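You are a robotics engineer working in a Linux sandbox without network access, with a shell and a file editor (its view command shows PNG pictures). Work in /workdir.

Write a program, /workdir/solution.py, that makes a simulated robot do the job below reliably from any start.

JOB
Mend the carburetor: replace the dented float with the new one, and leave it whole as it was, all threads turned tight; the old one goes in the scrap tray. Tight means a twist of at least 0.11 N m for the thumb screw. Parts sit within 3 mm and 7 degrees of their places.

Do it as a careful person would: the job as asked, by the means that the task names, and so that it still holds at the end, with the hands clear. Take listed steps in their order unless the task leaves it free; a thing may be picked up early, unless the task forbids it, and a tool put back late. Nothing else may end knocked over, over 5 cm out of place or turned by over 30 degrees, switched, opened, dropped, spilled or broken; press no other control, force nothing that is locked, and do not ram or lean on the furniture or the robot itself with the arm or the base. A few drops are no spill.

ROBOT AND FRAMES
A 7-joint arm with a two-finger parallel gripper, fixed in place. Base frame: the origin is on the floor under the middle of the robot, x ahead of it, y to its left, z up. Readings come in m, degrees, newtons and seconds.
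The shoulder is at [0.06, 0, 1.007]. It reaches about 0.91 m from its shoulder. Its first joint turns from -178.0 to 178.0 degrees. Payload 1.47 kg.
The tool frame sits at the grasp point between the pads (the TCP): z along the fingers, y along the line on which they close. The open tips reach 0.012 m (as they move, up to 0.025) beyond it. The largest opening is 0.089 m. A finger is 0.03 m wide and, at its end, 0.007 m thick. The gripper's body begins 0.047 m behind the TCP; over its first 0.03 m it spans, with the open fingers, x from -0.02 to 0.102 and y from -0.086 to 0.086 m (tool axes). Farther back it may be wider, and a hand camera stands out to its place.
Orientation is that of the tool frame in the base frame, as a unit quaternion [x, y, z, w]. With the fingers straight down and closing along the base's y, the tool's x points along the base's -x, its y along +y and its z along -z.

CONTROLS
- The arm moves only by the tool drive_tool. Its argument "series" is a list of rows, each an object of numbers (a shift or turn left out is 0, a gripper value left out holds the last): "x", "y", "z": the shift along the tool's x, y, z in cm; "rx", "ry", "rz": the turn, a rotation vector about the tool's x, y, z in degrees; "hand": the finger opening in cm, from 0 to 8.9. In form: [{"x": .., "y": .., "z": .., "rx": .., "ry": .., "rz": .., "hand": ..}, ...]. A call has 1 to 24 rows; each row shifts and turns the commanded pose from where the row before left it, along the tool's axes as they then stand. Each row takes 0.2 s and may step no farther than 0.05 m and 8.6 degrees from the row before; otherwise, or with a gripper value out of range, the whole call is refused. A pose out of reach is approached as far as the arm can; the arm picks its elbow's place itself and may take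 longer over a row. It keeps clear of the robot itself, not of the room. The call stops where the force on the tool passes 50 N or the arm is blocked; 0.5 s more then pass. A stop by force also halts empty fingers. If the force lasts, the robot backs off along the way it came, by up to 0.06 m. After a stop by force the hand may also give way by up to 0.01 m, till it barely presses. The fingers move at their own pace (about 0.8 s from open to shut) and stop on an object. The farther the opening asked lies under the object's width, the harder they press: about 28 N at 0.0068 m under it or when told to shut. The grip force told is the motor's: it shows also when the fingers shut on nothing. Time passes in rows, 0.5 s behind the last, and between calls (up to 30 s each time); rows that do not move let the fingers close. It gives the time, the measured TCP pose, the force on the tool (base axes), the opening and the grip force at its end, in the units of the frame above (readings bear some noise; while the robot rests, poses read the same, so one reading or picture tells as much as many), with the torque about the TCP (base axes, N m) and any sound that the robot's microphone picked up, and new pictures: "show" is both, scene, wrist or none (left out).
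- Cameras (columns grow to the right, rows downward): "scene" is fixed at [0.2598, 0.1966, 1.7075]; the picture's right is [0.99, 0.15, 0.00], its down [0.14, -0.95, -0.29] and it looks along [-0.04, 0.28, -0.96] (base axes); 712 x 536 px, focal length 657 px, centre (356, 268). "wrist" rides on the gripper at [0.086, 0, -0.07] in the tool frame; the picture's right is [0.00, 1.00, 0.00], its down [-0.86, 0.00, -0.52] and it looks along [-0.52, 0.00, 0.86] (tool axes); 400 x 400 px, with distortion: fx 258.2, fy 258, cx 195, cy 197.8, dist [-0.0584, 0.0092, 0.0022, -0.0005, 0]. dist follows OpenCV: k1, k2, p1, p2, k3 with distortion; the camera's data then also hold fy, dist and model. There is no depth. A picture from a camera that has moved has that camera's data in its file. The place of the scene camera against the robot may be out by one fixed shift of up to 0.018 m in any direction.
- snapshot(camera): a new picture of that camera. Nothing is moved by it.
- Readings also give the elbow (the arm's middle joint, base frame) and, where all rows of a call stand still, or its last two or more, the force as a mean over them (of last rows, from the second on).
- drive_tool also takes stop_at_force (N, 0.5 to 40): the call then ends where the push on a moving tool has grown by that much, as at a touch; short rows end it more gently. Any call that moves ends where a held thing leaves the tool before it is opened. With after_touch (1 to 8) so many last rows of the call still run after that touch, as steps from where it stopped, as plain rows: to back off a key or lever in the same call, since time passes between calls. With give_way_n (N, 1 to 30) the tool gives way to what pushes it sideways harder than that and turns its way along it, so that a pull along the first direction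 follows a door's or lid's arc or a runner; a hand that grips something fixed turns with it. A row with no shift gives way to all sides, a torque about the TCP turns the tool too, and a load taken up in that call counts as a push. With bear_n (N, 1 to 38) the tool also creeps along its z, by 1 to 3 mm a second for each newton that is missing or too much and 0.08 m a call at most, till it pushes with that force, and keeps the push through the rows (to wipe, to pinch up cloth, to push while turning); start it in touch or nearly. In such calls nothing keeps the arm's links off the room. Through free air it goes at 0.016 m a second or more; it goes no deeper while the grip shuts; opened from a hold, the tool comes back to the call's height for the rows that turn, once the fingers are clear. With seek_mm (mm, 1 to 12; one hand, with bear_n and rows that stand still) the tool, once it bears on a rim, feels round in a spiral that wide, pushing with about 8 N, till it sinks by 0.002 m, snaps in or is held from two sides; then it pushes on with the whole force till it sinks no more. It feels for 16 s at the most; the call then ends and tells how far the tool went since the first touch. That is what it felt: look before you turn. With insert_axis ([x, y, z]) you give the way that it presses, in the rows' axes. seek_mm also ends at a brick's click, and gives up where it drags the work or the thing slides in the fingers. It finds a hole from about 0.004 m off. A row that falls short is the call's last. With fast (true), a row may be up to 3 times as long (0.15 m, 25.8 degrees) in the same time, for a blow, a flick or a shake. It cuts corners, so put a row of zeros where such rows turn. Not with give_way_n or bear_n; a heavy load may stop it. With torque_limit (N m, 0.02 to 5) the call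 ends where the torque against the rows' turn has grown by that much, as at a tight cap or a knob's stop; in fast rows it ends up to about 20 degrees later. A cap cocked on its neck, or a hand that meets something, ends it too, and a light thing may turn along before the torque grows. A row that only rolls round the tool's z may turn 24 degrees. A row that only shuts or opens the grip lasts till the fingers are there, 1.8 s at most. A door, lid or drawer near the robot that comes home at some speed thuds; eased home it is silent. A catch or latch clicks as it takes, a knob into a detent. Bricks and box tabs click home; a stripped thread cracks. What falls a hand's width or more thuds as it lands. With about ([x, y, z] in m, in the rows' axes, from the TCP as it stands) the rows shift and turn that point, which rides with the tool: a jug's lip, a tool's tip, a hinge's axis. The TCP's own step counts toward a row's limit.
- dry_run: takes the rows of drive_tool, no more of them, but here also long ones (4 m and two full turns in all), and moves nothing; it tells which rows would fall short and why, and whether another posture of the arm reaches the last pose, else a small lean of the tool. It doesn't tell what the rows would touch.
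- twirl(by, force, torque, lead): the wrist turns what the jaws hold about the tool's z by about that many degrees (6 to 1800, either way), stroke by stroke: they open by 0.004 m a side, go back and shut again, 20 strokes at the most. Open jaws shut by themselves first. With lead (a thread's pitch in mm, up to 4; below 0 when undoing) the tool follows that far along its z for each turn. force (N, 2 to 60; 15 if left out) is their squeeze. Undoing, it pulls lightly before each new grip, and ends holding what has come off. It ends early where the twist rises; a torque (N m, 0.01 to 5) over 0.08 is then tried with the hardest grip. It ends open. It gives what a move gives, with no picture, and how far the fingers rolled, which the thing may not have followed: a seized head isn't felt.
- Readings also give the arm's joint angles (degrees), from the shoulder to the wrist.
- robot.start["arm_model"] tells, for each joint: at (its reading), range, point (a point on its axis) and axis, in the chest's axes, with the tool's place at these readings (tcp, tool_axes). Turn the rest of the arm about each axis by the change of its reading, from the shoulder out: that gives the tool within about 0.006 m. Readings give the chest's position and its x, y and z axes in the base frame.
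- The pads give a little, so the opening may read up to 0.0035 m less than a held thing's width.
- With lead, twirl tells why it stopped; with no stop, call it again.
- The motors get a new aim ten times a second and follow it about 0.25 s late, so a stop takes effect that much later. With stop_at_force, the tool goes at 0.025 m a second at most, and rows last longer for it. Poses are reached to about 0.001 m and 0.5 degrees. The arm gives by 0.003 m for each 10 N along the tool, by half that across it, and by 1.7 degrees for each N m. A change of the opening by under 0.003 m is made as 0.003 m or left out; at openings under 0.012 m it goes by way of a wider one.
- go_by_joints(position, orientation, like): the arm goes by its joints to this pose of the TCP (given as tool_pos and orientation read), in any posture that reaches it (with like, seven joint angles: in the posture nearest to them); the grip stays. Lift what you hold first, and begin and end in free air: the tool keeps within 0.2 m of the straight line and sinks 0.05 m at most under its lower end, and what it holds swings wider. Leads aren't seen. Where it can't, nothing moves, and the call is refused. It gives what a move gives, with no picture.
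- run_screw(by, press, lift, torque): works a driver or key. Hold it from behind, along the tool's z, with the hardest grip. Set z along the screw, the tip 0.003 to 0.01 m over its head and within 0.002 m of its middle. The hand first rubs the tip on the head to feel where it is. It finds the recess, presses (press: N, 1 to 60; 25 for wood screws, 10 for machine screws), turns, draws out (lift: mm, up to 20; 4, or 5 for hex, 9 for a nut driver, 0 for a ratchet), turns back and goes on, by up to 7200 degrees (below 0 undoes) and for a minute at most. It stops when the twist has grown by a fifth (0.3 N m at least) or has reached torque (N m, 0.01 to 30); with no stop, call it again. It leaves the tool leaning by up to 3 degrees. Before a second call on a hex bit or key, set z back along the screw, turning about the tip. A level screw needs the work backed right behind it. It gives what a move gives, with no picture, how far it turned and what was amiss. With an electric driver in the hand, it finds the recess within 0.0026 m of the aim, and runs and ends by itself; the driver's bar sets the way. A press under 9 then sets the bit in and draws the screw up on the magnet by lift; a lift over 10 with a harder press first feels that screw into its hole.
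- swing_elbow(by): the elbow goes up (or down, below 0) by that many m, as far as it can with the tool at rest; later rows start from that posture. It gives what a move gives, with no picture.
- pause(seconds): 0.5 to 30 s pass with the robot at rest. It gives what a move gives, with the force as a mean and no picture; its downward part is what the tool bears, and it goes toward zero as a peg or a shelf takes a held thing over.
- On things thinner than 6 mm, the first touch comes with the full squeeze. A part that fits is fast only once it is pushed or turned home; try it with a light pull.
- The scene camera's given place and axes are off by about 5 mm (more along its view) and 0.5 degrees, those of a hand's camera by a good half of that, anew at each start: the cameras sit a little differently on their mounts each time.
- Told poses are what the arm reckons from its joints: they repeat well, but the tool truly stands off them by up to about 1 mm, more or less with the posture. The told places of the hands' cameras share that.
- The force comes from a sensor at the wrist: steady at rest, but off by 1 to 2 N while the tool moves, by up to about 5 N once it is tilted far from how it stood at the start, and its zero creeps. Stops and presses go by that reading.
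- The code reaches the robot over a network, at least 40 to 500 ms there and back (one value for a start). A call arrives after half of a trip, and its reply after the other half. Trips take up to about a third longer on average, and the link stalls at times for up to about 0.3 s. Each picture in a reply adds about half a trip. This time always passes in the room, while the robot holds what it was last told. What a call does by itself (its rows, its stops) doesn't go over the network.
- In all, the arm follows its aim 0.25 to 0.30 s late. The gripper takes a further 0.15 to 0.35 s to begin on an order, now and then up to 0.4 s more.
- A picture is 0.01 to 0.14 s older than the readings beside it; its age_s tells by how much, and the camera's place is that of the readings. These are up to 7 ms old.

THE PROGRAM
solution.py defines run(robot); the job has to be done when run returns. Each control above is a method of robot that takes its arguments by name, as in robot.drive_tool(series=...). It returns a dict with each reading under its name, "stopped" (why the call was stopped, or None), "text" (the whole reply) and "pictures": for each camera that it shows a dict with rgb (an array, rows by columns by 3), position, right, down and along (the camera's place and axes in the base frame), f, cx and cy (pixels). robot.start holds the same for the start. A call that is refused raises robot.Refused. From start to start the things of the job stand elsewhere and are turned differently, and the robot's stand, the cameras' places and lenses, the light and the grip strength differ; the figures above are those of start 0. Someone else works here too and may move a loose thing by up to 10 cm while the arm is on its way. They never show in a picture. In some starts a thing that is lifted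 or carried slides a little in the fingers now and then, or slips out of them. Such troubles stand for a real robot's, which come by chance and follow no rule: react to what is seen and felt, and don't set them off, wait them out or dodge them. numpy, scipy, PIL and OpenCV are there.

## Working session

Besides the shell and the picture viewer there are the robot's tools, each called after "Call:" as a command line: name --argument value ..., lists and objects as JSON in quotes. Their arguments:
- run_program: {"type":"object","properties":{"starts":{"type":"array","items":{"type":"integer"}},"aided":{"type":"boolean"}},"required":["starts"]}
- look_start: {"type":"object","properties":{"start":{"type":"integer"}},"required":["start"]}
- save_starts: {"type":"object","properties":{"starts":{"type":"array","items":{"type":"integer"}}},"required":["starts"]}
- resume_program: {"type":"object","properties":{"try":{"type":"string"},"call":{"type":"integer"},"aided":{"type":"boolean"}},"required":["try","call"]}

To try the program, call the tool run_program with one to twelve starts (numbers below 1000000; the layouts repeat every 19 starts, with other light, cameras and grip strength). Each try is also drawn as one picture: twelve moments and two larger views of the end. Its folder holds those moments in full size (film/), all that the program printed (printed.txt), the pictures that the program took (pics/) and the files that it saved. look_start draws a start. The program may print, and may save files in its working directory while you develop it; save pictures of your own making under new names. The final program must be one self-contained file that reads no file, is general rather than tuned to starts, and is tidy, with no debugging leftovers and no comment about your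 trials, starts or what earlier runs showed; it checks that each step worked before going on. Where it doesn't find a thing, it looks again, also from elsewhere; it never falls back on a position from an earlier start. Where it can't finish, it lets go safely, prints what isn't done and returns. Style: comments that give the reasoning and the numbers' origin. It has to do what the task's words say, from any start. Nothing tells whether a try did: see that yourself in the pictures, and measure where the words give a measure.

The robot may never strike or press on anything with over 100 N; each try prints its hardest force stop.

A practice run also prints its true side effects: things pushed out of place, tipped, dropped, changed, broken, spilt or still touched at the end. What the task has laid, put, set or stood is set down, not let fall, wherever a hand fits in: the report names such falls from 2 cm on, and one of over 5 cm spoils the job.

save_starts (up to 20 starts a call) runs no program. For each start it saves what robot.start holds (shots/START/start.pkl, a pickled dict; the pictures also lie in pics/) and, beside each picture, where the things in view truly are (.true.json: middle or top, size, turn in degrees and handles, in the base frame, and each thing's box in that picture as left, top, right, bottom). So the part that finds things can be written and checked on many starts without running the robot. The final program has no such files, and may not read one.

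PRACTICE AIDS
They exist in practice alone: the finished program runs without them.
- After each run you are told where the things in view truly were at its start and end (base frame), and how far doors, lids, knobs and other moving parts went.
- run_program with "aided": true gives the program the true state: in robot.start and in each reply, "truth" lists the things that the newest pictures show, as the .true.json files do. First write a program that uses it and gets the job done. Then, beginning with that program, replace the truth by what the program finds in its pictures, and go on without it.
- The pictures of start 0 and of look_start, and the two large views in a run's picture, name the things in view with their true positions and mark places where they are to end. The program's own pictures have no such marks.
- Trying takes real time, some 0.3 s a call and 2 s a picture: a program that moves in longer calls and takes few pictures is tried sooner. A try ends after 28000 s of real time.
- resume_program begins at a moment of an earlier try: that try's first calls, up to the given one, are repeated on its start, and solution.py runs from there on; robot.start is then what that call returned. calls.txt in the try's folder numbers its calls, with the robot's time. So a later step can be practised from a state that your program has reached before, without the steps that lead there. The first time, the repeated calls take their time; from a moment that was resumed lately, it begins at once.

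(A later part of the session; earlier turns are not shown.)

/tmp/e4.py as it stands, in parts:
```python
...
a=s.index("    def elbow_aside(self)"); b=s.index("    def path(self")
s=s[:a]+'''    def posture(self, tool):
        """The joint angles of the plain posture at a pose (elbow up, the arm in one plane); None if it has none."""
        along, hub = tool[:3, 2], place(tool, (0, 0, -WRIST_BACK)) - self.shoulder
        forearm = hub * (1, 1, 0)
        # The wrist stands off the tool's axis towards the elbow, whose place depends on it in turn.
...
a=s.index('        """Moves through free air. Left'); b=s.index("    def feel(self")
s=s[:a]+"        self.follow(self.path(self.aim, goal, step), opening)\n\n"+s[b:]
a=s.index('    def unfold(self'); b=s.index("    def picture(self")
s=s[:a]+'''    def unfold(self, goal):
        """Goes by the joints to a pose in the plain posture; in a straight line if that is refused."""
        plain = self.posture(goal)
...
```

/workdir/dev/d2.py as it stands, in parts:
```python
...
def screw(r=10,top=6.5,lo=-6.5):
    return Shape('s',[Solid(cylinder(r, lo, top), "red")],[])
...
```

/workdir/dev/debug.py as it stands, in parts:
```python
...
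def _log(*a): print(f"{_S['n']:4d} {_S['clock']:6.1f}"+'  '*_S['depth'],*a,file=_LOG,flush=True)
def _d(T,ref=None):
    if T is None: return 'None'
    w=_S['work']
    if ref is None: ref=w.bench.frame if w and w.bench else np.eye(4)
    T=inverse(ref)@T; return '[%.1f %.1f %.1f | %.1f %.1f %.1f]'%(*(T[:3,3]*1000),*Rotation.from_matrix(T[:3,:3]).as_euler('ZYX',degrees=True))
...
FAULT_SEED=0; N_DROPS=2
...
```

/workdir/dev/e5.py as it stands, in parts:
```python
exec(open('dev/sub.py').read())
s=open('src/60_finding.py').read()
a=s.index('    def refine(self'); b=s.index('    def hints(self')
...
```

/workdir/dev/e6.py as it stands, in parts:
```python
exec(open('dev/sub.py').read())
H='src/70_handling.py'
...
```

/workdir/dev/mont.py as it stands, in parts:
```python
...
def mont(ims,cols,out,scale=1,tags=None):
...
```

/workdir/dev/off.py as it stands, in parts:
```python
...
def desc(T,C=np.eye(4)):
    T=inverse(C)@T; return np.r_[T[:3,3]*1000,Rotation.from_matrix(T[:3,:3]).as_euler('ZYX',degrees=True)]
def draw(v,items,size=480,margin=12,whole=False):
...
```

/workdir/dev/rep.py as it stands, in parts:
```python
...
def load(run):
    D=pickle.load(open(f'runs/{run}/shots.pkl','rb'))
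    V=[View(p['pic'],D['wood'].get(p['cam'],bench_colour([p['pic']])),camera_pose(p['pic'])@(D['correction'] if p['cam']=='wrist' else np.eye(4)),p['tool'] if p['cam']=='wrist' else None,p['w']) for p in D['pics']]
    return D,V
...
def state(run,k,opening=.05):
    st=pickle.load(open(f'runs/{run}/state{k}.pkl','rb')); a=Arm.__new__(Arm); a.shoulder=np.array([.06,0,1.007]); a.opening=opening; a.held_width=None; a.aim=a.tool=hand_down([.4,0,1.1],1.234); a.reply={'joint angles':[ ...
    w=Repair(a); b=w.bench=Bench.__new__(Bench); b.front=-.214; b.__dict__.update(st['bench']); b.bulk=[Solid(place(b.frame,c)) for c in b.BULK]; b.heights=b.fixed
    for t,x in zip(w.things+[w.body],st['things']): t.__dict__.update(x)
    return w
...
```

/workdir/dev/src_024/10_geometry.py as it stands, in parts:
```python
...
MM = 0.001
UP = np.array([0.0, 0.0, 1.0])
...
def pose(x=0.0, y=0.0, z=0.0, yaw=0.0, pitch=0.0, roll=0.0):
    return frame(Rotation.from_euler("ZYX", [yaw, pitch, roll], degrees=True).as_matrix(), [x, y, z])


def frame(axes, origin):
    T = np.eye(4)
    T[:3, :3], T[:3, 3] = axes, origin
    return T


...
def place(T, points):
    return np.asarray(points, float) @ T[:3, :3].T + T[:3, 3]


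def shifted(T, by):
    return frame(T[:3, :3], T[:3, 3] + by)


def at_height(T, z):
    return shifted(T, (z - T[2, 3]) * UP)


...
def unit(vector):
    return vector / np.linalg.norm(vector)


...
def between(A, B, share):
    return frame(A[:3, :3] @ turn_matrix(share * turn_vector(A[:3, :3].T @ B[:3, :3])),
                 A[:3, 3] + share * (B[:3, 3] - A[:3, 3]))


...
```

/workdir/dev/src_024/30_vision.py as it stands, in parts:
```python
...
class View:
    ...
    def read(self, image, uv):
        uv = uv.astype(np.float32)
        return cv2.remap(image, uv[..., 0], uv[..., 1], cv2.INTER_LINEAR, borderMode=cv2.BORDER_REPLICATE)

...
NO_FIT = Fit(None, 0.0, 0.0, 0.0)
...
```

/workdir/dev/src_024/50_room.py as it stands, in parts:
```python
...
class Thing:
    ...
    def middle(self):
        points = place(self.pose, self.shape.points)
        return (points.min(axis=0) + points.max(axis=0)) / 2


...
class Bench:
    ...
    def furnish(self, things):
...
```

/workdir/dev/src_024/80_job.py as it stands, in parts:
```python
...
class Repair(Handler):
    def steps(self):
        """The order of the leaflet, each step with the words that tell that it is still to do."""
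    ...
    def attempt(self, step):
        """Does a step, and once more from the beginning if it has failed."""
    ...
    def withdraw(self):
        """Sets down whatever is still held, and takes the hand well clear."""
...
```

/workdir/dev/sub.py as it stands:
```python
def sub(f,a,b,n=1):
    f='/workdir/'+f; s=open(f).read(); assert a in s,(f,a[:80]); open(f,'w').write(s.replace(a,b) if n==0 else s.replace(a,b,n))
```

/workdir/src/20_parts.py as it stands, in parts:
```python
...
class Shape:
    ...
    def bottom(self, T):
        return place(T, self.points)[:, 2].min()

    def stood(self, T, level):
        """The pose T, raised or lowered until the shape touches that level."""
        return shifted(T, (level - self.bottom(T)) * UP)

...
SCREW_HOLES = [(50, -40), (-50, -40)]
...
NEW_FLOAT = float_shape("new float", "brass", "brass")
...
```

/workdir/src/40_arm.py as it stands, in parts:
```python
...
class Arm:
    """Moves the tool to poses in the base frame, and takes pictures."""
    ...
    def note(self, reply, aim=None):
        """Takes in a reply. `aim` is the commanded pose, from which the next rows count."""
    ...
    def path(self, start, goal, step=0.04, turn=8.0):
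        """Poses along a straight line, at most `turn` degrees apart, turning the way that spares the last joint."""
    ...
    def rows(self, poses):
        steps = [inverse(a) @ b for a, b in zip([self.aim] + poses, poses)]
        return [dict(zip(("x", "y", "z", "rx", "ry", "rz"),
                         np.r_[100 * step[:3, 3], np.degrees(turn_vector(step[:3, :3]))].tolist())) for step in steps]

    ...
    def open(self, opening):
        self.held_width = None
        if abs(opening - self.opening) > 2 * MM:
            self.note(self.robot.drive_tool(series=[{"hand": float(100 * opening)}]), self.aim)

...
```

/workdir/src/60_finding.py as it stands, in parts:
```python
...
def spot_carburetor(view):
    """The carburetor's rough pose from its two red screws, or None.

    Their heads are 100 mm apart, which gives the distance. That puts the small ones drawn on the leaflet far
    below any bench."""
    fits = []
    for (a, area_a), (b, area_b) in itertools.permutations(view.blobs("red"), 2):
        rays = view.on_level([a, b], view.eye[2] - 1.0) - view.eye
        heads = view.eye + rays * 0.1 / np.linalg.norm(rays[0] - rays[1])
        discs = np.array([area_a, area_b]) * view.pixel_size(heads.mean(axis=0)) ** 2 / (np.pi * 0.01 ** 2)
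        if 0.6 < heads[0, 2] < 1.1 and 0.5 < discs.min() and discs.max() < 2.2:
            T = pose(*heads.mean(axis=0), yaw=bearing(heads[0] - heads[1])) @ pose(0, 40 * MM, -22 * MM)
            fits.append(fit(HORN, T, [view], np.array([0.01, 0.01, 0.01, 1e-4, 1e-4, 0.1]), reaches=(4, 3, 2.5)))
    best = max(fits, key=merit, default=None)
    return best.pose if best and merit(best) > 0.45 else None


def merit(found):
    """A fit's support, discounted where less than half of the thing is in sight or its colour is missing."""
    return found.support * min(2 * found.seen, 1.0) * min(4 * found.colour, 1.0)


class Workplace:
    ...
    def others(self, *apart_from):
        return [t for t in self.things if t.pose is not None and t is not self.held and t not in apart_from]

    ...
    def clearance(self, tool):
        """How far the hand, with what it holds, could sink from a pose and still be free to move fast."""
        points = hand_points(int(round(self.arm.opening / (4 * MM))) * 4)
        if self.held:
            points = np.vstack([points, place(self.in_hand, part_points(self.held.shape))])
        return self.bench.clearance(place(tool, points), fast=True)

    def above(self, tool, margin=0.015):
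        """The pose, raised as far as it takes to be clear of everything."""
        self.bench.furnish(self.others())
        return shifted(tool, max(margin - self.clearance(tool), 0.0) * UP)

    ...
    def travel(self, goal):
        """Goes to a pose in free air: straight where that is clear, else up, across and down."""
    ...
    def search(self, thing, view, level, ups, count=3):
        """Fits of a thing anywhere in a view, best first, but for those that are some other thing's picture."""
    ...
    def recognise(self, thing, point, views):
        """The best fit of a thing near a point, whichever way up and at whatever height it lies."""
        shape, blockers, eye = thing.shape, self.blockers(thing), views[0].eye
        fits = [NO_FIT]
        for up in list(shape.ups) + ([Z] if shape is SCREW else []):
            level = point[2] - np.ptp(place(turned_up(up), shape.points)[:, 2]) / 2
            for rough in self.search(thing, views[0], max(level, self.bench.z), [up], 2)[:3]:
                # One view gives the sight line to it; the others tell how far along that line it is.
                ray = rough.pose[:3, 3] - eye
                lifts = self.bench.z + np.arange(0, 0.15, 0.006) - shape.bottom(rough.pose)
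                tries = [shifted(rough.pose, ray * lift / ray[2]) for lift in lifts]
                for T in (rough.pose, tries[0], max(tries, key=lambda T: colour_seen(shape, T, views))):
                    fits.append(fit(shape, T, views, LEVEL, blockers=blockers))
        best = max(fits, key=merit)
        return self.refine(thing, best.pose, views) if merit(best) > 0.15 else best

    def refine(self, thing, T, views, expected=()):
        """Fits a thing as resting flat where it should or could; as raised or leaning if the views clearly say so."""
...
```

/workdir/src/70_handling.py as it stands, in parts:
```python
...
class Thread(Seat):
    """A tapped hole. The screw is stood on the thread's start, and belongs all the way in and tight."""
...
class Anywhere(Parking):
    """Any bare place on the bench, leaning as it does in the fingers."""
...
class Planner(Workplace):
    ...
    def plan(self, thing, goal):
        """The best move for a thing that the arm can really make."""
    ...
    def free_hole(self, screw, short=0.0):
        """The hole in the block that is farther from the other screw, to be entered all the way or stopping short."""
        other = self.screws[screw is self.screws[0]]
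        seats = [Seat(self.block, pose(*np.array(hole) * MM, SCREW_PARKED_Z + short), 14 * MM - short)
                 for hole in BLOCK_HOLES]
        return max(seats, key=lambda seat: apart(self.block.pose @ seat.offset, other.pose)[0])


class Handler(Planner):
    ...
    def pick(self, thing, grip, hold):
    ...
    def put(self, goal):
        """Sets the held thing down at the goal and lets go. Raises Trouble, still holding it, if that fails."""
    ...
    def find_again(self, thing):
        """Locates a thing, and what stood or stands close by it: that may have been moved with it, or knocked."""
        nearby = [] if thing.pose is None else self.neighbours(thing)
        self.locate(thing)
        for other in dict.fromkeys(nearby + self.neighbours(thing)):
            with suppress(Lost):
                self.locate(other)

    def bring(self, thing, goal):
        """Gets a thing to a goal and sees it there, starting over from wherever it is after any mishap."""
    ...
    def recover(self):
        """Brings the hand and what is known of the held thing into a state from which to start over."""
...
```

```bash
cd /workdir && cat src/30_vision.py
```

```text
# --------------------------------------------------------------------------
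# Pictures
# --------------------------------------------------------------------------

def tint(r, g, b):
    """How far a colour's hue lies from the bench's; its grain stays under 0.1."""
    return np.hypot(2 * np.log((r + 0.1) / (g + 0.1)), np.log((g + 0.1) / (b + 0.1)))


def brownness(r, g, b):
    """Dark and a little redder than the bench, but neither as red as a screw nor as yellow as the bowl's shadows."""
    red, yellow = np.log((r + 0.03) / (g + 0.03)), np.log((g + 0.03) / (b + 0.03))
    return np.prod(np.clip([1.6 * (1 - g), 0.6 + 8 * red, 3 - 8 * red, 2.2 - 3.2 * yellow], 0, 1), axis=0)


# Colour measures on channels divided by the bench's colour, which cancels lamp and colour cast. Each is scaled
# so that it steps by about 1 from the bench to the material that it stands for.
CUES = {
    "red": lambda r, g, b: 2.3 * (r - g) / (r + g + 0.3),
    "yellow": lambda r, g, b: 2.5 * (g - b) / (g + b + 0.3),
    # Polished brass is yellow, but white where it mirrors the lamp.
    "brass": lambda r, g, b: np.clip(2.6 * np.maximum(g - b, -0.1) / (g + b + 0.3) + 2 * np.maximum(g - 1.7, 0), 0, 1),
    "brown": brownness,
    "pale": lambda r, g, b: np.clip(6.0 * (b - r) / (b + r + 0.5), -0.2, 1.2),
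    "olive": lambda r, g, b: 18.0 * (g - r) / (r + g + 0.3),
    "dark": lambda r, g, b: -2.0 * np.sqrt(g),
    "light": lambda r, g, b: 3.0 * g,
    # The block is of a lighter wood than the bench; the lightness of other colours must not count.
    "pine": lambda r, g, b: 3.0 * np.minimum(g, 1 + 1 / (1 + (7 * tint(r, g, b)) ** 4) * (g - 1)),
}


def camera_pose(picture):
    u, _, vt = np.linalg.svd(np.column_stack([picture["right"], picture["down"], picture["along"]]))
    return frame(u @ vt, picture["position"])


def bench_colour(pictures):
    """The bench is the commonest warm colour: brighter than the shadows, with red > green > blue."""
    rgb = np.vstack([cv2.blur(p["rgb"], (5, 5))[::4, ::4].reshape(-1, 3) for p in pictures]).astype(float) + 1
    chroma = np.log(rgb[:, :2] / rgb[:, 1:])
    warm = (chroma[:, 0] > 0.12) & (chroma[:, 0] < 0.5) & (chroma[:, 1] > 0.2) & (chroma[:, 1] < 0.8)
    warm &= rgb[:, 1] > 30
    return np.median(rgb[warm] if warm.sum() > 100 else rgb, axis=0)


class View:
    """A picture with its camera's pose and, for the hand's camera, the tool's pose and the fingers that hide things."""

    def __init__(self, picture, wood, camera, tool=None, opening=0.0):
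        self.rgb, self.wood, self.camera, self.tool, self.opening = picture["rgb"], wood, camera, tool, opening
        self.focal = np.array([picture["f"], picture.get("fy", picture["f"])])
        self.centre = np.array([picture["cx"], picture["cy"]])
        self.distortion = np.array(picture.get("dist", np.zeros(5)), float)
        self.eye = camera[:3, 3]
        self.cues = {}

    @cached_property
    def channels(self):
        return cv2.GaussianBlur(self.rgb.astype(np.float32), (0, 0), 0.7) / self.wood.astype(np.float32)

    @cached_property
    def fingers(self):
        if self.tool is None:
            return []
        return [Solid(place(self.tool, b)) for b in hand_boxes(self.opening)[:8]]

    def cue(self, name):
        if name not in self.cues:
            r, g, b = cv2.split(self.channels)
            self.cues[name] = (np.dstack([2.5 * np.sqrt(g), 0.7 * CUES["olive"](r, g, b), CUES["yellow"](r, g, b)])
                               if name == "any" else CUES[name](r, g, b))
        return self.cues[name]

    def project(self, points):
        local = (points - self.eye) @ self.camera[:3, :3]
        depth = np.maximum(local[..., 2], 0.005)
        x, y = np.clip(local[..., 0] / depth, -1.5, 1.5), np.clip(local[..., 1] / depth, -1.5, 1.5)
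        k1, k2, p1, p2, k3 = self.distortion
        r2 = x * x + y * y
        gain = 1 + r2 * (k1 + r2 * (k2 + r2 * k3))
        return np.stack([x * gain + 2 * p1 * x * y + p2 * (r2 + 2 * x * x),
                         y * gain + p1 * (r2 + 2 * y * y) + 2 * p2 * x * y], -1) * self.focal + self.centre

    def local_rays(self, pixels):
        matrix = np.array([[self.focal[0], 0, self.centre[0]], [0, self.focal[1], self.centre[1]], [0, 0, 1]])
        flat = cv2.undistortPoints(np.asarray(pixels, float).reshape(-1, 1, 2), matrix, self.distortion)
        return np.c_[flat.reshape(-1, 2), np.ones(len(flat))]

    def on_level(self, pixels, z):
        rays = self.local_rays(pixels) @ self.camera[:3, :3].T
        return self.eye + rays * ((z - self.eye[2]) / np.minimum(rays[:, 2], -1e-3))[:, None]

    def shows(self, points, blockers=()):
        """Which points lie in the picture, clear of its border, of the fingers and of other things."""
        height, width = self.rgb.shape[:2]
        uv = self.project(points)
        # The palm covers the lowest twentieth of the hand camera's picture.
        low = height - 4 if self.tool is None else 0.93 * height
        good = (uv[:, 0] > 3) & (uv[:, 0] < width - 4) & (uv[:, 1] > 3) & (uv[:, 1] < low)
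        for solid in itertools.chain(self.fingers, blockers):
            good &= ~solid.hides(self.eye, points, 1.0 * MM)
        return good

    def read(self, image, uv):
        uv = uv.astype(np.float32)
        return cv2.remap(image, uv[..., 0], uv[..., 1], cv2.INTER_LINEAR, borderMode=cv2.BORDER_REPLICATE)

    def blobs(self, cue, level=0.5):
        """Middle pixel and pixel count of each patch of a cue."""
        mask = cv2.morphologyEx((cv2.GaussianBlur(self.cue(cue), (0, 0), 1.0) > level).astype(np.uint8),
                                cv2.MORPH_OPEN, np.ones((3, 3)))
        _, _, stats, middles = cv2.connectedComponentsWithStats(mask)
        return list(zip(middles[1:], stats[1:, cv2.CC_STAT_AREA]))

    def colours(self, shape, T, blockers=()):
        """How much of a shape's colour shows at the visible ones of some points well inside it."""
        inner = place(T, shape.inner)
        amounts = self.read(self.cue(shape.cue), self.project(inner)[None])[0]
        return np.clip(amounts, 0, 1)[self.shows(inner, blockers)]

    def pixel_size(self, point):
        return max((point - self.eye) @ self.camera[:3, 2], 0.01) / self.focal[0]


# --------------------------------------------------------------------------
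# Fitting a shape to the edges in pictures
# --------------------------------------------------------------------------

# `support` is the share of the shape's visible edges that the pictures confirm, `seen` the share that is visible,
# `colour` how much of the shape's colour shows inside them.
Fit = namedtuple("Fit", "pose support seen colour")
NO_FIT = Fit(None, 0.0, 0.0, 0.0)

# How far a fit may move a pose: along three axes (m), then about them (rad).
LYING = np.array([0.02, 0.02, 1e-5, 1e-4, 1e-4, 0.5])
LEVEL = np.array([0.02, 0.02, 0.01, 1e-4, 1e-4, 0.5])
LOOSE = np.array([0.02, 0.02, 0.01, 0.3, 0.3, 0.5])
# Between flat pads a part slides down (z) and turns about the closing line (y). One picture can hardly tell a
# level shift (x) from a slide, so that is held to what was measured before the fingers closed.
PINCHED = np.array([0.0003, 0.0005, 0.005, 0.003, 0.1, 0.003])


def along_curve(points, pixels):
    """Points every 3 pixels along a closed curve, with the unit normals on its right side in the picture."""
    step = np.roll(pixels, -1, axis=0) - pixels
    length = np.linalg.norm(step, axis=1) + 1e-9
    end = np.cumsum(length)
    count = int(np.clip(end[-1] / 3, 12, 160))
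    at = (np.arange(count) + 0.5) * end[-1] / count
    k = np.searchsorted(end, at)
    share = 1 - (end[k] - at) / length[k]
    samples = points[k] + share[:, None] * (np.roll(points, -1, axis=0)[k] - points[k])
    area = np.sum(pixels[:, 0] * step[:, 1] - pixels[:, 1] * step[:, 0])
    return samples, np.sign(area) * np.c_[step[k, 1], -step[k, 0]] / length[k, None]


def visible_edges(shape, T, view, blockers):
    """For each cue, the visible edge points and their outward normals; also the count before the fingers hid any."""
    curves, eye = [], place(inverse(T), view.eye)
    for solid in shape.solids:
        if solid.cue:
            points = place(T, solid.points)
            pixels = view.project(points)
            hull = cv2.convexHull(pixels.astype(np.float32), returnPoints=False).ravel()
            if len(hull) > 2:
                curves.append((*along_curve(points[hull], pixels[hull]), solid.cue, solid))
    for rim, cue in shape.rims:
        if eye[2] > rim[0, 2]:
            curves.append((*along_curve(place(T, rim), view.project(place(T, rim))), cue, None))
    edges, total = [], 0
    for points, normals, cue, owner in curves:
        local, keep = place(inverse(T), points), np.ones(len(points), bool)
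        for solid in shape.solids:
            if owner is None:
                keep &= ~solid.hides(eye, local, -0.5 * MM)
            elif solid is not owner:
                # Against a body of the same colour a silhouette shows no edge, so the sight line is prolonged.
                behind = solid.cue == cue or solid.cue is None
                keep &= ~solid.hides(eye, eye + 2 * (local - eye) if behind else local, 0.3 * MM)
        total += keep.sum()
        keep &= view.shows(points, blockers)
        if keep.any():
            edges.append((points[keep], normals[keep], cue))
    return edges, total


def find_edges(view, cue, pixels, normals, reach):
    """Offset along each normal to the best edge nearby, and whether it is strong enough to count."""
    steps = np.arange(-reach - 1, reach + 1.01, 0.5)
    profile = view.read(view.cue(cue), pixels[:, None] + steps[None, :, None] * normals[:, None])
    fall = profile[:, :-4] - profile[:, 4:]
    fall = np.linalg.norm(fall, axis=2) if cue == "any" else fall
    steps = steps[2:-2]
    peak = (fall[:, 1:-1] >= fall[:, :-2]) & (fall[:, 1:-1] >= fall[:, 2:])
    # Past a clear step more contrast says little, so nearness decides among strong edges.
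    merit = peak * np.sqrt(np.clip(fall[:, 1:-1], 0, 1)) * np.exp(-0.5 * (steps[1:-1] / reach) ** 2)
    k, rows = merit.argmax(axis=1) + 1, np.arange(len(pixels))
    before, top, after = fall[rows, k - 1], fall[rows, k], fall[rows, k + 1]
    fine = 0.25 * (after - before) / np.maximum(2 * top - before - after, 1e-6)
    return steps[k] + np.clip(fine, -0.25, 0.25), (top > 0.15) & peak[rows, k - 1]


def colour_seen(shape, T, views, blockers=()):
    amounts = np.concatenate([view.colours(shape, T, blockers) for view in views])
    return amounts.sum() / max(len(amounts), 1)


def fit(shape, T, views, freedom=LYING, axes=np.eye(3), reaches=(8, 6, 4, 3, 2.5), blockers=()):
    """Moves the pose T until the shape's edges lie on the pictures' edges, seeking ever fewer pixels away."""
    moved = np.zeros(6)
    for reach in (*reaches, None):
        rows, offsets, strong, total = [], [], [], 0
        for view in views:
            edges, count = visible_edges(shape, T, view, blockers)
            total += count
            for points, normals, cue in edges:
                pixels = view.project(points)
                offset, good = find_edges(view, cue, pixels, normals, reach or 2.5)
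                slope = np.stack([((view.project(points + 1e-5 * a) - pixels) * normals).sum(axis=1) / 1e-5
                                  for a in np.eye(3)], axis=1)
                rows.append(np.c_[slope @ axes, np.cross(points - T[:3, 3], slope) @ axes])
                offsets.append(offset)
                strong.append(good)
        if not rows:
            return Fit(T, 0.0, 0.0, 0.0)
        rows, offsets, strong = np.vstack(rows), np.concatenate(offsets), np.concatenate(strong)
        if reach is None:
            met = strong & (np.abs(offsets) < 1.2)
            return Fit(T, met.mean(), len(met) / total, colour_seen(shape, T, views, blockers))
        # Robust least squares, in units of the freedom, which also pulls gently back to the first guess.
        rows, step = rows * freedom, np.zeros(6)
        for scale in reach * np.array([1.0, 0.5, 0.3, 0.2]):
            weight = strong / (1 + ((offsets - rows @ step) / scale) ** 2)
            step = np.linalg.solve((rows.T * weight) @ rows + 2 * np.eye(6), rows.T @ (weight * offsets) - 2 * moved)
        moved += step
        step *= freedom
        T = frame(turn_matrix(axes @ step[3:]) @ T[:3, :3], T[:3, 3] + axes @ step[:3])


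# --------------------------------------------------------------------------
# Searching a picture for a shape
# --------------------------------------------------------------------------

class Chart:
    """A picture redrawn as maps of level planes, as fine as the picture in its middle or as a shape's size needs."""

    CELLS = 400

    def __init__(self, view, height, size, blockers):
        self.view, middle = view, view.on_level([view.centre], height)[0]
        self.cell = max(view.pixel_size(middle), size / 80)
        steps = (np.arange(self.CELLS) - (self.CELLS - 1) / 2) * self.cell
        self.ground = middle + np.dstack([*np.meshgrid(steps, steps), np.zeros((self.CELLS,) * 2)])
        shown = view.shows(self.ground[2::4, 2::4].reshape(-1, 3), blockers).reshape(self.CELLS // 4, -1)
        self.shown = np.kron(shown, np.ones((4, 4))).astype(np.float32)

    def colour_matches(self, cue, outlines, yaws):
        """For each yaw and place, how much more of a colour is inside the outlines than around them."""
        chart = np.clip(self.view.read(self.view.cue(cue), self.view.project(self.ground)), 0, 1) * self.shown
        half = int(np.hypot(*np.vstack(outlines)[:, :2].T).max() / self.cell) + 6
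        offsets = np.dstack([*np.meshgrid(*[np.arange(-half, half + 1)] * 2), np.zeros((2 * half + 1,) * 2)])
        for yaw in yaws:
            stamp = np.zeros(offsets.shape[:2], np.float32)
            for curve in outlines:
                corners = place(pose(yaw=yaw), curve)[:, :2] / self.cell + half
                cv2.fillConvexPoly(stamp, np.round(corners).astype(np.int32), 1.0)
            around, across = cv2.dilate(stamp, np.ones((9, 9))) - stamp, place(pose(yaw=-yaw), offsets)
            # Inside against each side of the surroundings alone, so that the corner of a larger thing does not match.
            sides = [around * (sign * across[..., axis] > 0) for axis in (0, 1) for sign in (1, -1)]
            mean = [cv2.filter2D(chart, -1, (k / k.sum()).astype(np.float32)) for k in [stamp] + sides]
            yield mean[0] - 0.5 * (np.max(mean[1:], axis=0) + np.mean(mean[1:], axis=0))

    def edge_matches(self, outlines, yaws):
        """For each yaw and place, the share of the outlines along which the picture has an edge."""
        fields = []
        for curve in outlines:
            chart = self.view.read(self.view.cue("any"), self.view.project(at_height_all(self.ground, curve[0, 2])))
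            slope = (cv2.Sobel(chart, -1, 1, 0) + 1j * cv2.Sobel(chart, -1, 0, 1)) / 8
            # Squaring a slope doubles its angle, which makes a rise and a fall alike. The grain's slopes are 0.03.
            along = gaussian_filter((slope ** 2).sum(axis=2), 0.8)
            fields.append(self.shown * along / (np.abs(along) + 0.03 ** 2))
        spectra = fft2(np.array(fields, np.complex64))
        for yaw in yaws:
            stamps = np.zeros_like(spectra)
            for stamp, curve in zip(stamps, outlines):
                corners = place(pose(yaw=yaw), curve) / self.cell
                points, normals = along_curve(corners, corners[:, :2])
                np.add.at(stamp, tuple(np.round(points[:, 1::-1]).astype(int).T), (normals @ (1, 1j)) ** 2)
            yield ifft2((spectra * fft2(stamps).conj()).sum(axis=0)).real / np.abs(stamps).sum()


def candidates(shape, view, level, up, count, blockers):
    """Rough poses of a shape lying on a level with its direction `up` upwards, where the picture matches it best."""
    rest = shape.stood(turned_up(up), level)
    outlines = []
    for points in (place(rest, solid.points) for solid in shape.solids[:2]):
        # From above, a body's outline is at the top of its widest part.
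        hull = points[ConvexHull(points[:, :2]).vertices]
        widest = np.linalg.norm(points[:, None, :2] - hull[:, :2], axis=2).min(axis=1) < 0.1 * MM
        outlines.append(at_height_all(hull, points[widest, 2].max()))
    height, size = outlines[0][0, 2], np.ptp(shape.points, axis=0).max()
    if view.eye[2] < height + 0.03:
        return []
    chart = Chart(view, height, size, blockers)
    turns = shape.turns if abs(up[2]) > 0.9 else 1
    # From one yaw to the next the outline's ends move by three cells.
    yaws = np.arange(0, 360 / turns, min(np.degrees(6 * chart.cell / size), 15))
    matches = np.array(list(chart.edge_matches(outlines, yaws)))
    if not shape.drab:
        matches = 0.5 * (matches + np.array(list(chart.colour_matches(shape.cue, outlines, yaws))))
    best, found = matches.max(axis=0), []
    for _ in range(count):
        row, column = np.unravel_index(best.argmax(), best.shape)
        if best[row, column] < 0.2:
            break
        cv2.circle(best, (int(column), int(row)), int(size / 2 / chart.cell) + 6, 0.0, -1)
        # The outline hardly tells how a small thing is turned, so other turns are offered too.
        yaw = yaws[matches[:, row, column].argmax()]
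        found += [pose(*chart.ground[row, column, :2], yaw=yaw + more) @ rest
                  for more in range(0, 360 // turns, 45 if size < 0.05 else 180 if turns == 2 else 90)]
    return found


# --------------------------------------------------------------------------
# Calibrating the hand camera
# --------------------------------------------------------------------------

def calibrate(views):
    """The correction to the hand camera's told pose that makes matching spots in the views meet in space."""
    sift = cv2.SIFT_create(contrastThreshold=0.01)
    spots = []
    for view in views:
        grey = cv2.cvtColor(view.rgb, cv2.COLOR_RGB2GRAY)
        # The fingers travel with the camera; they fill the picture's lower corners.
        mask = np.full(grey.shape, 255, np.uint8)
        height, width = grey.shape
        mask[int(0.55 * height):, :int(0.3 * width)] = mask[int(0.55 * height):, int(0.7 * width):] = 0
        keys, words = sift.detectAndCompute(grey, mask)
        if len(keys) > 10:
            # SIFT doubles the picture first and so tells places a quarter pixel too far right and down.
            spots.append((view, view.local_rays(np.array([k.pt for k in keys]) - 0.25), words))
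    pairs = [(a.camera, b.camera, rays_a[best.queryIdx], rays_b[best.trainIdx])
             for (a, rays_a, words_a), (b, rays_b, words_b) in itertools.combinations(spots, 2)
             if np.linalg.norm(a.eye - b.eye) > 0.02
             for best, second in cv2.BFMatcher().knnMatch(words_a, words_b, k=2)
             if best.distance < 0.75 * second.distance]
    if len(pairs) < 100:
        raise Trouble("the pictures are too plain to calibrate the hand camera")

    def meet(correction, cameras_a, cameras_b, rays_a, rays_b):
        """Miss between the two sight lines in pixels, the shorter and longer one's length, their angle's cosine."""
        lines = []
        for cameras, rays in ((cameras_a, rays_a), (cameras_b, rays_b)):
            way = np.einsum("nij,nj->ni", cameras[:, :3, :3], rays @ turn_matrix(correction[3:]).T)
            lines += [cameras[:, :3, 3] + cameras[:, :3, :3] @ correction[:3],
                      way / np.linalg.norm(way, axis=1)[:, None]]
        p, a, q, b = lines
        cos, on_a, on_b = (a * b).sum(axis=1), ((q - p) * a).sum(axis=1), ((q - p) * b).sum(axis=1)
        sin2 = np.maximum(1 - cos ** 2, 1e-9)
        s, t = (on_a - cos * on_b) / sin2, (cos * on_a - on_b) / sin2
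        miss = ((q - p) * np.cross(a, b)).sum(axis=1) / np.sqrt(sin2) / np.hypot(s, t) * views[0].focal[0]
        return miss, np.minimum(s, t), np.maximum(s, t), cos

    columns = [np.array(c) for c in zip(*pairs)]
    correction = np.zeros(6)
    miss, near, far, cos = meet(correction, *columns)
    # A camera that is off by under 1 cm misses by under 15 pixels; near-parallel lines tell nothing.
    columns = [c[(np.abs(miss) < 15) & (near > 0.05) & (far < 0.6) & (cos < 0.995)] for c in columns]
    for scale in (2.0, 0.7, 0.4):
        correction = least_squares(lambda c: meet(c, *columns)[0], correction, loss="cauchy", f_scale=scale,
                                   x_scale=0.001).x
    return frame(turn_matrix(correction[3:]), correction[:3])
```

```bash
cd /workdir && cat > dev/t25.py <<'E'
import glob,re
for f in sorted(glob.glob('runs/0*_start*/log.txt')):
    if int(f[5:8])<16: continue
    L=open(f).read().split('\n'); step=None
    for i,l in enumerate(L):
        m=re.search(r'#### STEP (\d+)',l)
        if m: step=int(m.group(1))
        if ('left the tool' in l or 'INJECT' in l) and step in (1,2,9,10):
            inj='INJECT' in l
            if not inj and any('INJECT' in x for x in L[i-3:i]): continue
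            src=l if not inj else L[i+1]
            at=re.search(r'\[(-?[\d.]+ -?[\d.]+ -?[\d.]+) \|',src)
            nxt=[m for m in (re.search(r'recognise thumb screw.*?\[([^\]]*)\] ([\d.]+)',x) for x in L[i:i+400]) if m and float(m.group(2))>.5]
            print(f[5:16],'inj' if inj else 'NAT','s',step,at and at.group(1),'->',nxt[0].group(1) if nxt else None)
E
python3 dev/t25.py
cat > dev/t26.py <<'E'
import sys,time,warnings; warnings.simplefilter('ignore'); args=sys.argv[1:]; sys.argv=['x']
exec(open('dev/rep.py').read())
run='026_start69'; D,V=load(run); w=state(run,6); C=w.bench.frame; t=w.new_float
for n in (282,358):
    i=max(k for k,p in enumerate(D['pics']) if p['n']<=n); views=V[i-2:i+1]; t.pose=NEW_FLOAT.stood(C@pose(-.175,.045,0,yaw=162.5),w.bench.z); t.known=False
    f0=fit; log=[]
    def fit(*a,**k):
        f=f0(*a,**k)
        if len(a[2])>1: log.append(f)
        return f
    r=w.recognise(t,t.middle(),views); fit=f0
    print(n,desc(r.pose,C),merit(r))
    for f in sorted(log,key=merit,reverse=True)[:14]: print('  ',desc(f.pose,C).round(1),round(merit(f),2))
    f=fit(NEW_FLOAT,t.pose,views); print('  true',desc(f.pose,C).round(1),merit(f))
    mont([draw(v,[(NEW_FLOAT,T)],size=300) for T in (r.pose,f.pose) for v in views],3,'v/m.png',1,['']*6)
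E
python3 dev/t26.py
```

```text
016_start4/ NAT s 1 138.8 43.9 66.0 -> None
018_start17 NAT s 9 47.2 -36.4 72.9 -> None
018_start8/ NAT s 2 109.4 68.7 92.1 -> None
018_start9/ NAT s 10 150.3 96.9 68.3 -> None
018_start9/ NAT s 10 192.7 -2.2 -19.7 -> None
021_start38 inj s 10 88.3 54.4 90.8 -> 150.9 53.3 -109.0 | 115.3 0.0 -180.0
021_start39 inj s 1 75.1 -14.3 65.5 -> 314.3 -186.1 -105.2 | 70.8 -90.0 175.5
021_start40 inj s 10 107.6 67.6 93.1 -> 42.1 184.1 -105.2 | 76.4 -90.0 -77.3
021_start44 inj s 1 72.4 -17.3 62.2 -> None
021_start47 inj s 2 53.5 30.5 91.9 -> None
023_start39 inj s 1 75.8 -13.7 65.3 -> 75.9 7.0 -97.6 | 79.3 -90.0 129.1
023_start44 inj s 1 70.4 -19.7 65.4 -> 256.6 -23.5 -109.0 | 82.0 0.0 180.0
023_start47 inj s 2 140.0 27.8 54.1 -> 138.7 221.4 -105.2 | 95.1 -90.0 93.4
023_start50 inj s 2 27.1 -43.4 76.0 -> -25.5 -145.8 -105.2 | 94.1 -90.0 -87.0
024_start61 NAT s 10 131.6 -37.8 61.2 -> 124.7 -34.8 -105.2 | 96.5 -90.0 -22.8
024_start62 NAT s 1 192.1 94.9 -19.9 -> None
026_start65 NAT s 1 121.2 26.3 61.6 -> 403.4 79.2 -105.2 | 119.2 -90.0 144.3
282 [-174.42   45.89 -100.76  -16.74   -0.    180.  ] 0.7759336099585062
   [-174.3   45.9 -101.9  -17.5    2.8  176.5] 0.79
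   [-174.3   45.9 -101.6  -17.     0.9  177.9] 0.79
   [-174.2   46.1 -102.1  -17.5    1.2  174.9] 0.79
   [-174.3   45.9 -101.7  -17.2    1.3  177.1] 0.78
   [-174.3   45.9 -101.6  -17.1    1.1  177.4] 0.78
   [-174.4   45.9 -100.8  -16.7   -0.   180. ] 0.78
   [-174.3   45.9 -101.5  -17.1    0.3  177.8] 0.77
   [-174.4   45.9 -100.8  -16.7   -0.   180. ] 0.77
   [-174.4   45.9 -100.8  -16.7   -0.   180. ] 0.77
   [-174.4   45.9 -100.8  -16.7   -0.   180. ] 0.77
   [-174.5   45.9 -100.9  -16.4   -2.   179.1] 0.76
   [-174.2   46.2 -103.3  162.5    0.     0. ] 0.75
   [-174.2   46.2 -103.3  162.5   -0.    -0. ] 0.75
   [-174.2   46.2 -103.3  162.5   -0.    -0. ] 0.75
  true [-173.9   45.9 -104.7  161.9    0.    -0. ] 0.75
358 [-175.31   43.88 -100.81  -16.95   -0.    180.  ] 0.7932489451476793
   [-175.3   44.  -101.8  -17.2    1.4  177.3] 0.8
   [-175.3   44.  -101.8  -17.2    0.6  177.1] 0.8
   [-175.3   43.9 -100.8  -16.9   -0.   180. ] 0.8
   [-175.3   44.  -101.8  -17.2    1.5  177.3] 0.8
   [-175.3   43.9 -100.8  -16.9   -0.   180. ] 0.8
   [-175.3   43.9 -100.8  -16.9   -0.   180. ] 0.8
   [-175.3   44.  -102.   -17.2    1.2  176.5] 0.8
   [-175.1   44.1 -103.9  162.3    0.     0. ] 0.8
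   [-175.1   44.1 -103.9  162.3    0.     0. ] 0.8
   [-175.2   44.  -101.9  -17.3    3.3  177. ] 0.8
   [-175.3   43.9 -100.8  -16.9   -0.   180. ] 0.79
   [-175.1   44.1 -103.8  162.3    0.     0. ] 0.79
   [-175.1   44.1 -103.9  162.3   -0.    -0. ] 0.79
   [-175.1   44.1 -103.9  162.3   -0.    -0. ] 0.79
  true [-175.    43.9 -104.7  162.4   -0.    -0. ] 0.7457627118644068
```

```bash
cd /workdir && cat > /tmp/e4.py <<'E'
exec(open('dev/sub.py').read())
sub('src/60_finding.py','''        best = max(fits, key=merit)
        return self.refine(thing, best.pose, views) if merit(best) > 0.15 else best
''','''        # Upside down and a little raised, a float looks much the same; so resting on the bench counts for a fit.
        best = max((found for found in fits if merit(found) > 0.15), default=None,
                   key=lambda found: merit(found) + 0.1 * (abs(shape.bottom(found.pose) - self.bench.z) < 2 * MM))
        return self.refine(thing, best.pose, views) if best else NO_FIT
''')
sub('src/60_finding.py','''        fits = [NO_FIT]
        for up in list(shape.ups)''','''        fits = []
        for up in list(shape.ups)''')
E
python3 /tmp/e4.py; python3 dev/t26.py | grep -v '^   '
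cat > dev/exp_drop.py <<'E'
def _exp(robot):
    import zlib
    rng=np.random.default_rng(zlib.crc32(robot.start['pictures']['scene']['rgb'].tobytes())+FAULT_SEED)
    w=Repair(Arm(robot)); arm=w.arm; L=w.steps()
    for name,f in L[:3]: w.attempt(f)
    live=list(w.screws); C=w.bench.frame
    for trial in range(TRIALS):
        if not live: break
        screw=live[trial%len(live)]; hole=SCREW_HOLES[rng.integers(2)]; thread=Thread(w.body,hole); _S['k']=None
        low,speed=MODES[rng.integers(len(MODES))]; u=rng.uniform(0.1,1); back=rng.integers(2)
        try:
            w.unreachable=[]; m=w.plan(screw,thread); w.pick(m.thing,m.grip,m.start)
            a=m.end.pose@m.grip.tool; b=frame(a[:3,:3],arm.aim[:3,3]); a=shifted(a,.028*UP); w.bench.furnish(w.others())
            level=a[2,3]+max(0.012-min(w.clearance(T) for T in arm.path(a,at_height(b,a[2,3]),0.012)),0)
            P=at_height(between(a,b,u),level); d=unit((b-a)[:3,3]*(1,1,0))*(-1 if back else 1)
            run_up=[shifted(P,d*speed*.2*k) for k in range(-2,5)]
            if low:
                z=max(w.above(at_height(T,w.bench.z),.012)[2,3] for T in run_up); run_up=[at_height(T,z) for T in run_up]
            else: run_up=[at_height(T,max(w.above(T,.012)[2,3] for T in run_up)) for T in run_up]
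            w.travel(run_up[0]); rows=arm.rows(run_up[1:]); rows[0]['hand']=3.2
            at=place(w.bench.local,run_up[3][:3,3])*1000
            arm.robot.drive_tool(series=rows)
            with suppress(Trouble): arm.note(arm.robot.drive_tool(series=[{'hand':0.0}]),run_up[-1])
            arm.held_width=None; n0=_S['n']; w.recover(); arm.robot.pause(seconds=5); where='?'
        except Trouble as e:
            _log('EXP setup failed',e); break
        try:
            w.find_again(screw); where=_d(screw.pose); _pk.dump([{a:v for a,v in t.__dict__.items() if a!='shape'} for t in w.things+[w.body]],open(f'drop{trial}.pkl','wb')); n1=_S['n']
            w.bring(screw,w.free_hole(screw)); res='ok'
        except Trouble as e:
            res='FAIL '+str(e); live.remove(screw); n1=0
            with suppress(Trouble):
                w.recover()
                if w.held: w.put(Anywhere())
        _log('EXP',trial,'low',low,'v',speed,'back',back,'at',at.round(),'->',where,res,'calls',_S['n']-n0,'n',n0)
    w.withdraw()
_run0=_exp
TRIALS=6; MODES=[(0,.125),(1,.125),(1,.04)]
E
dev/build.sh "$(cat dev/exp_drop.py)"
```

```text
282 [-173.93   45.86 -104.7   161.9     0.      0.  ] 0.7416666666666667
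  true [-173.9   45.9 -104.7  161.9    0.    -0. ] 0.75
358 [-175.04   43.87 -104.7   162.42    0.      0.  ] 0.7457627118644068
  true [-175.    43.9 -104.7  162.4   -0.    -0. ] 0.7457627118644068
2203 lines
```

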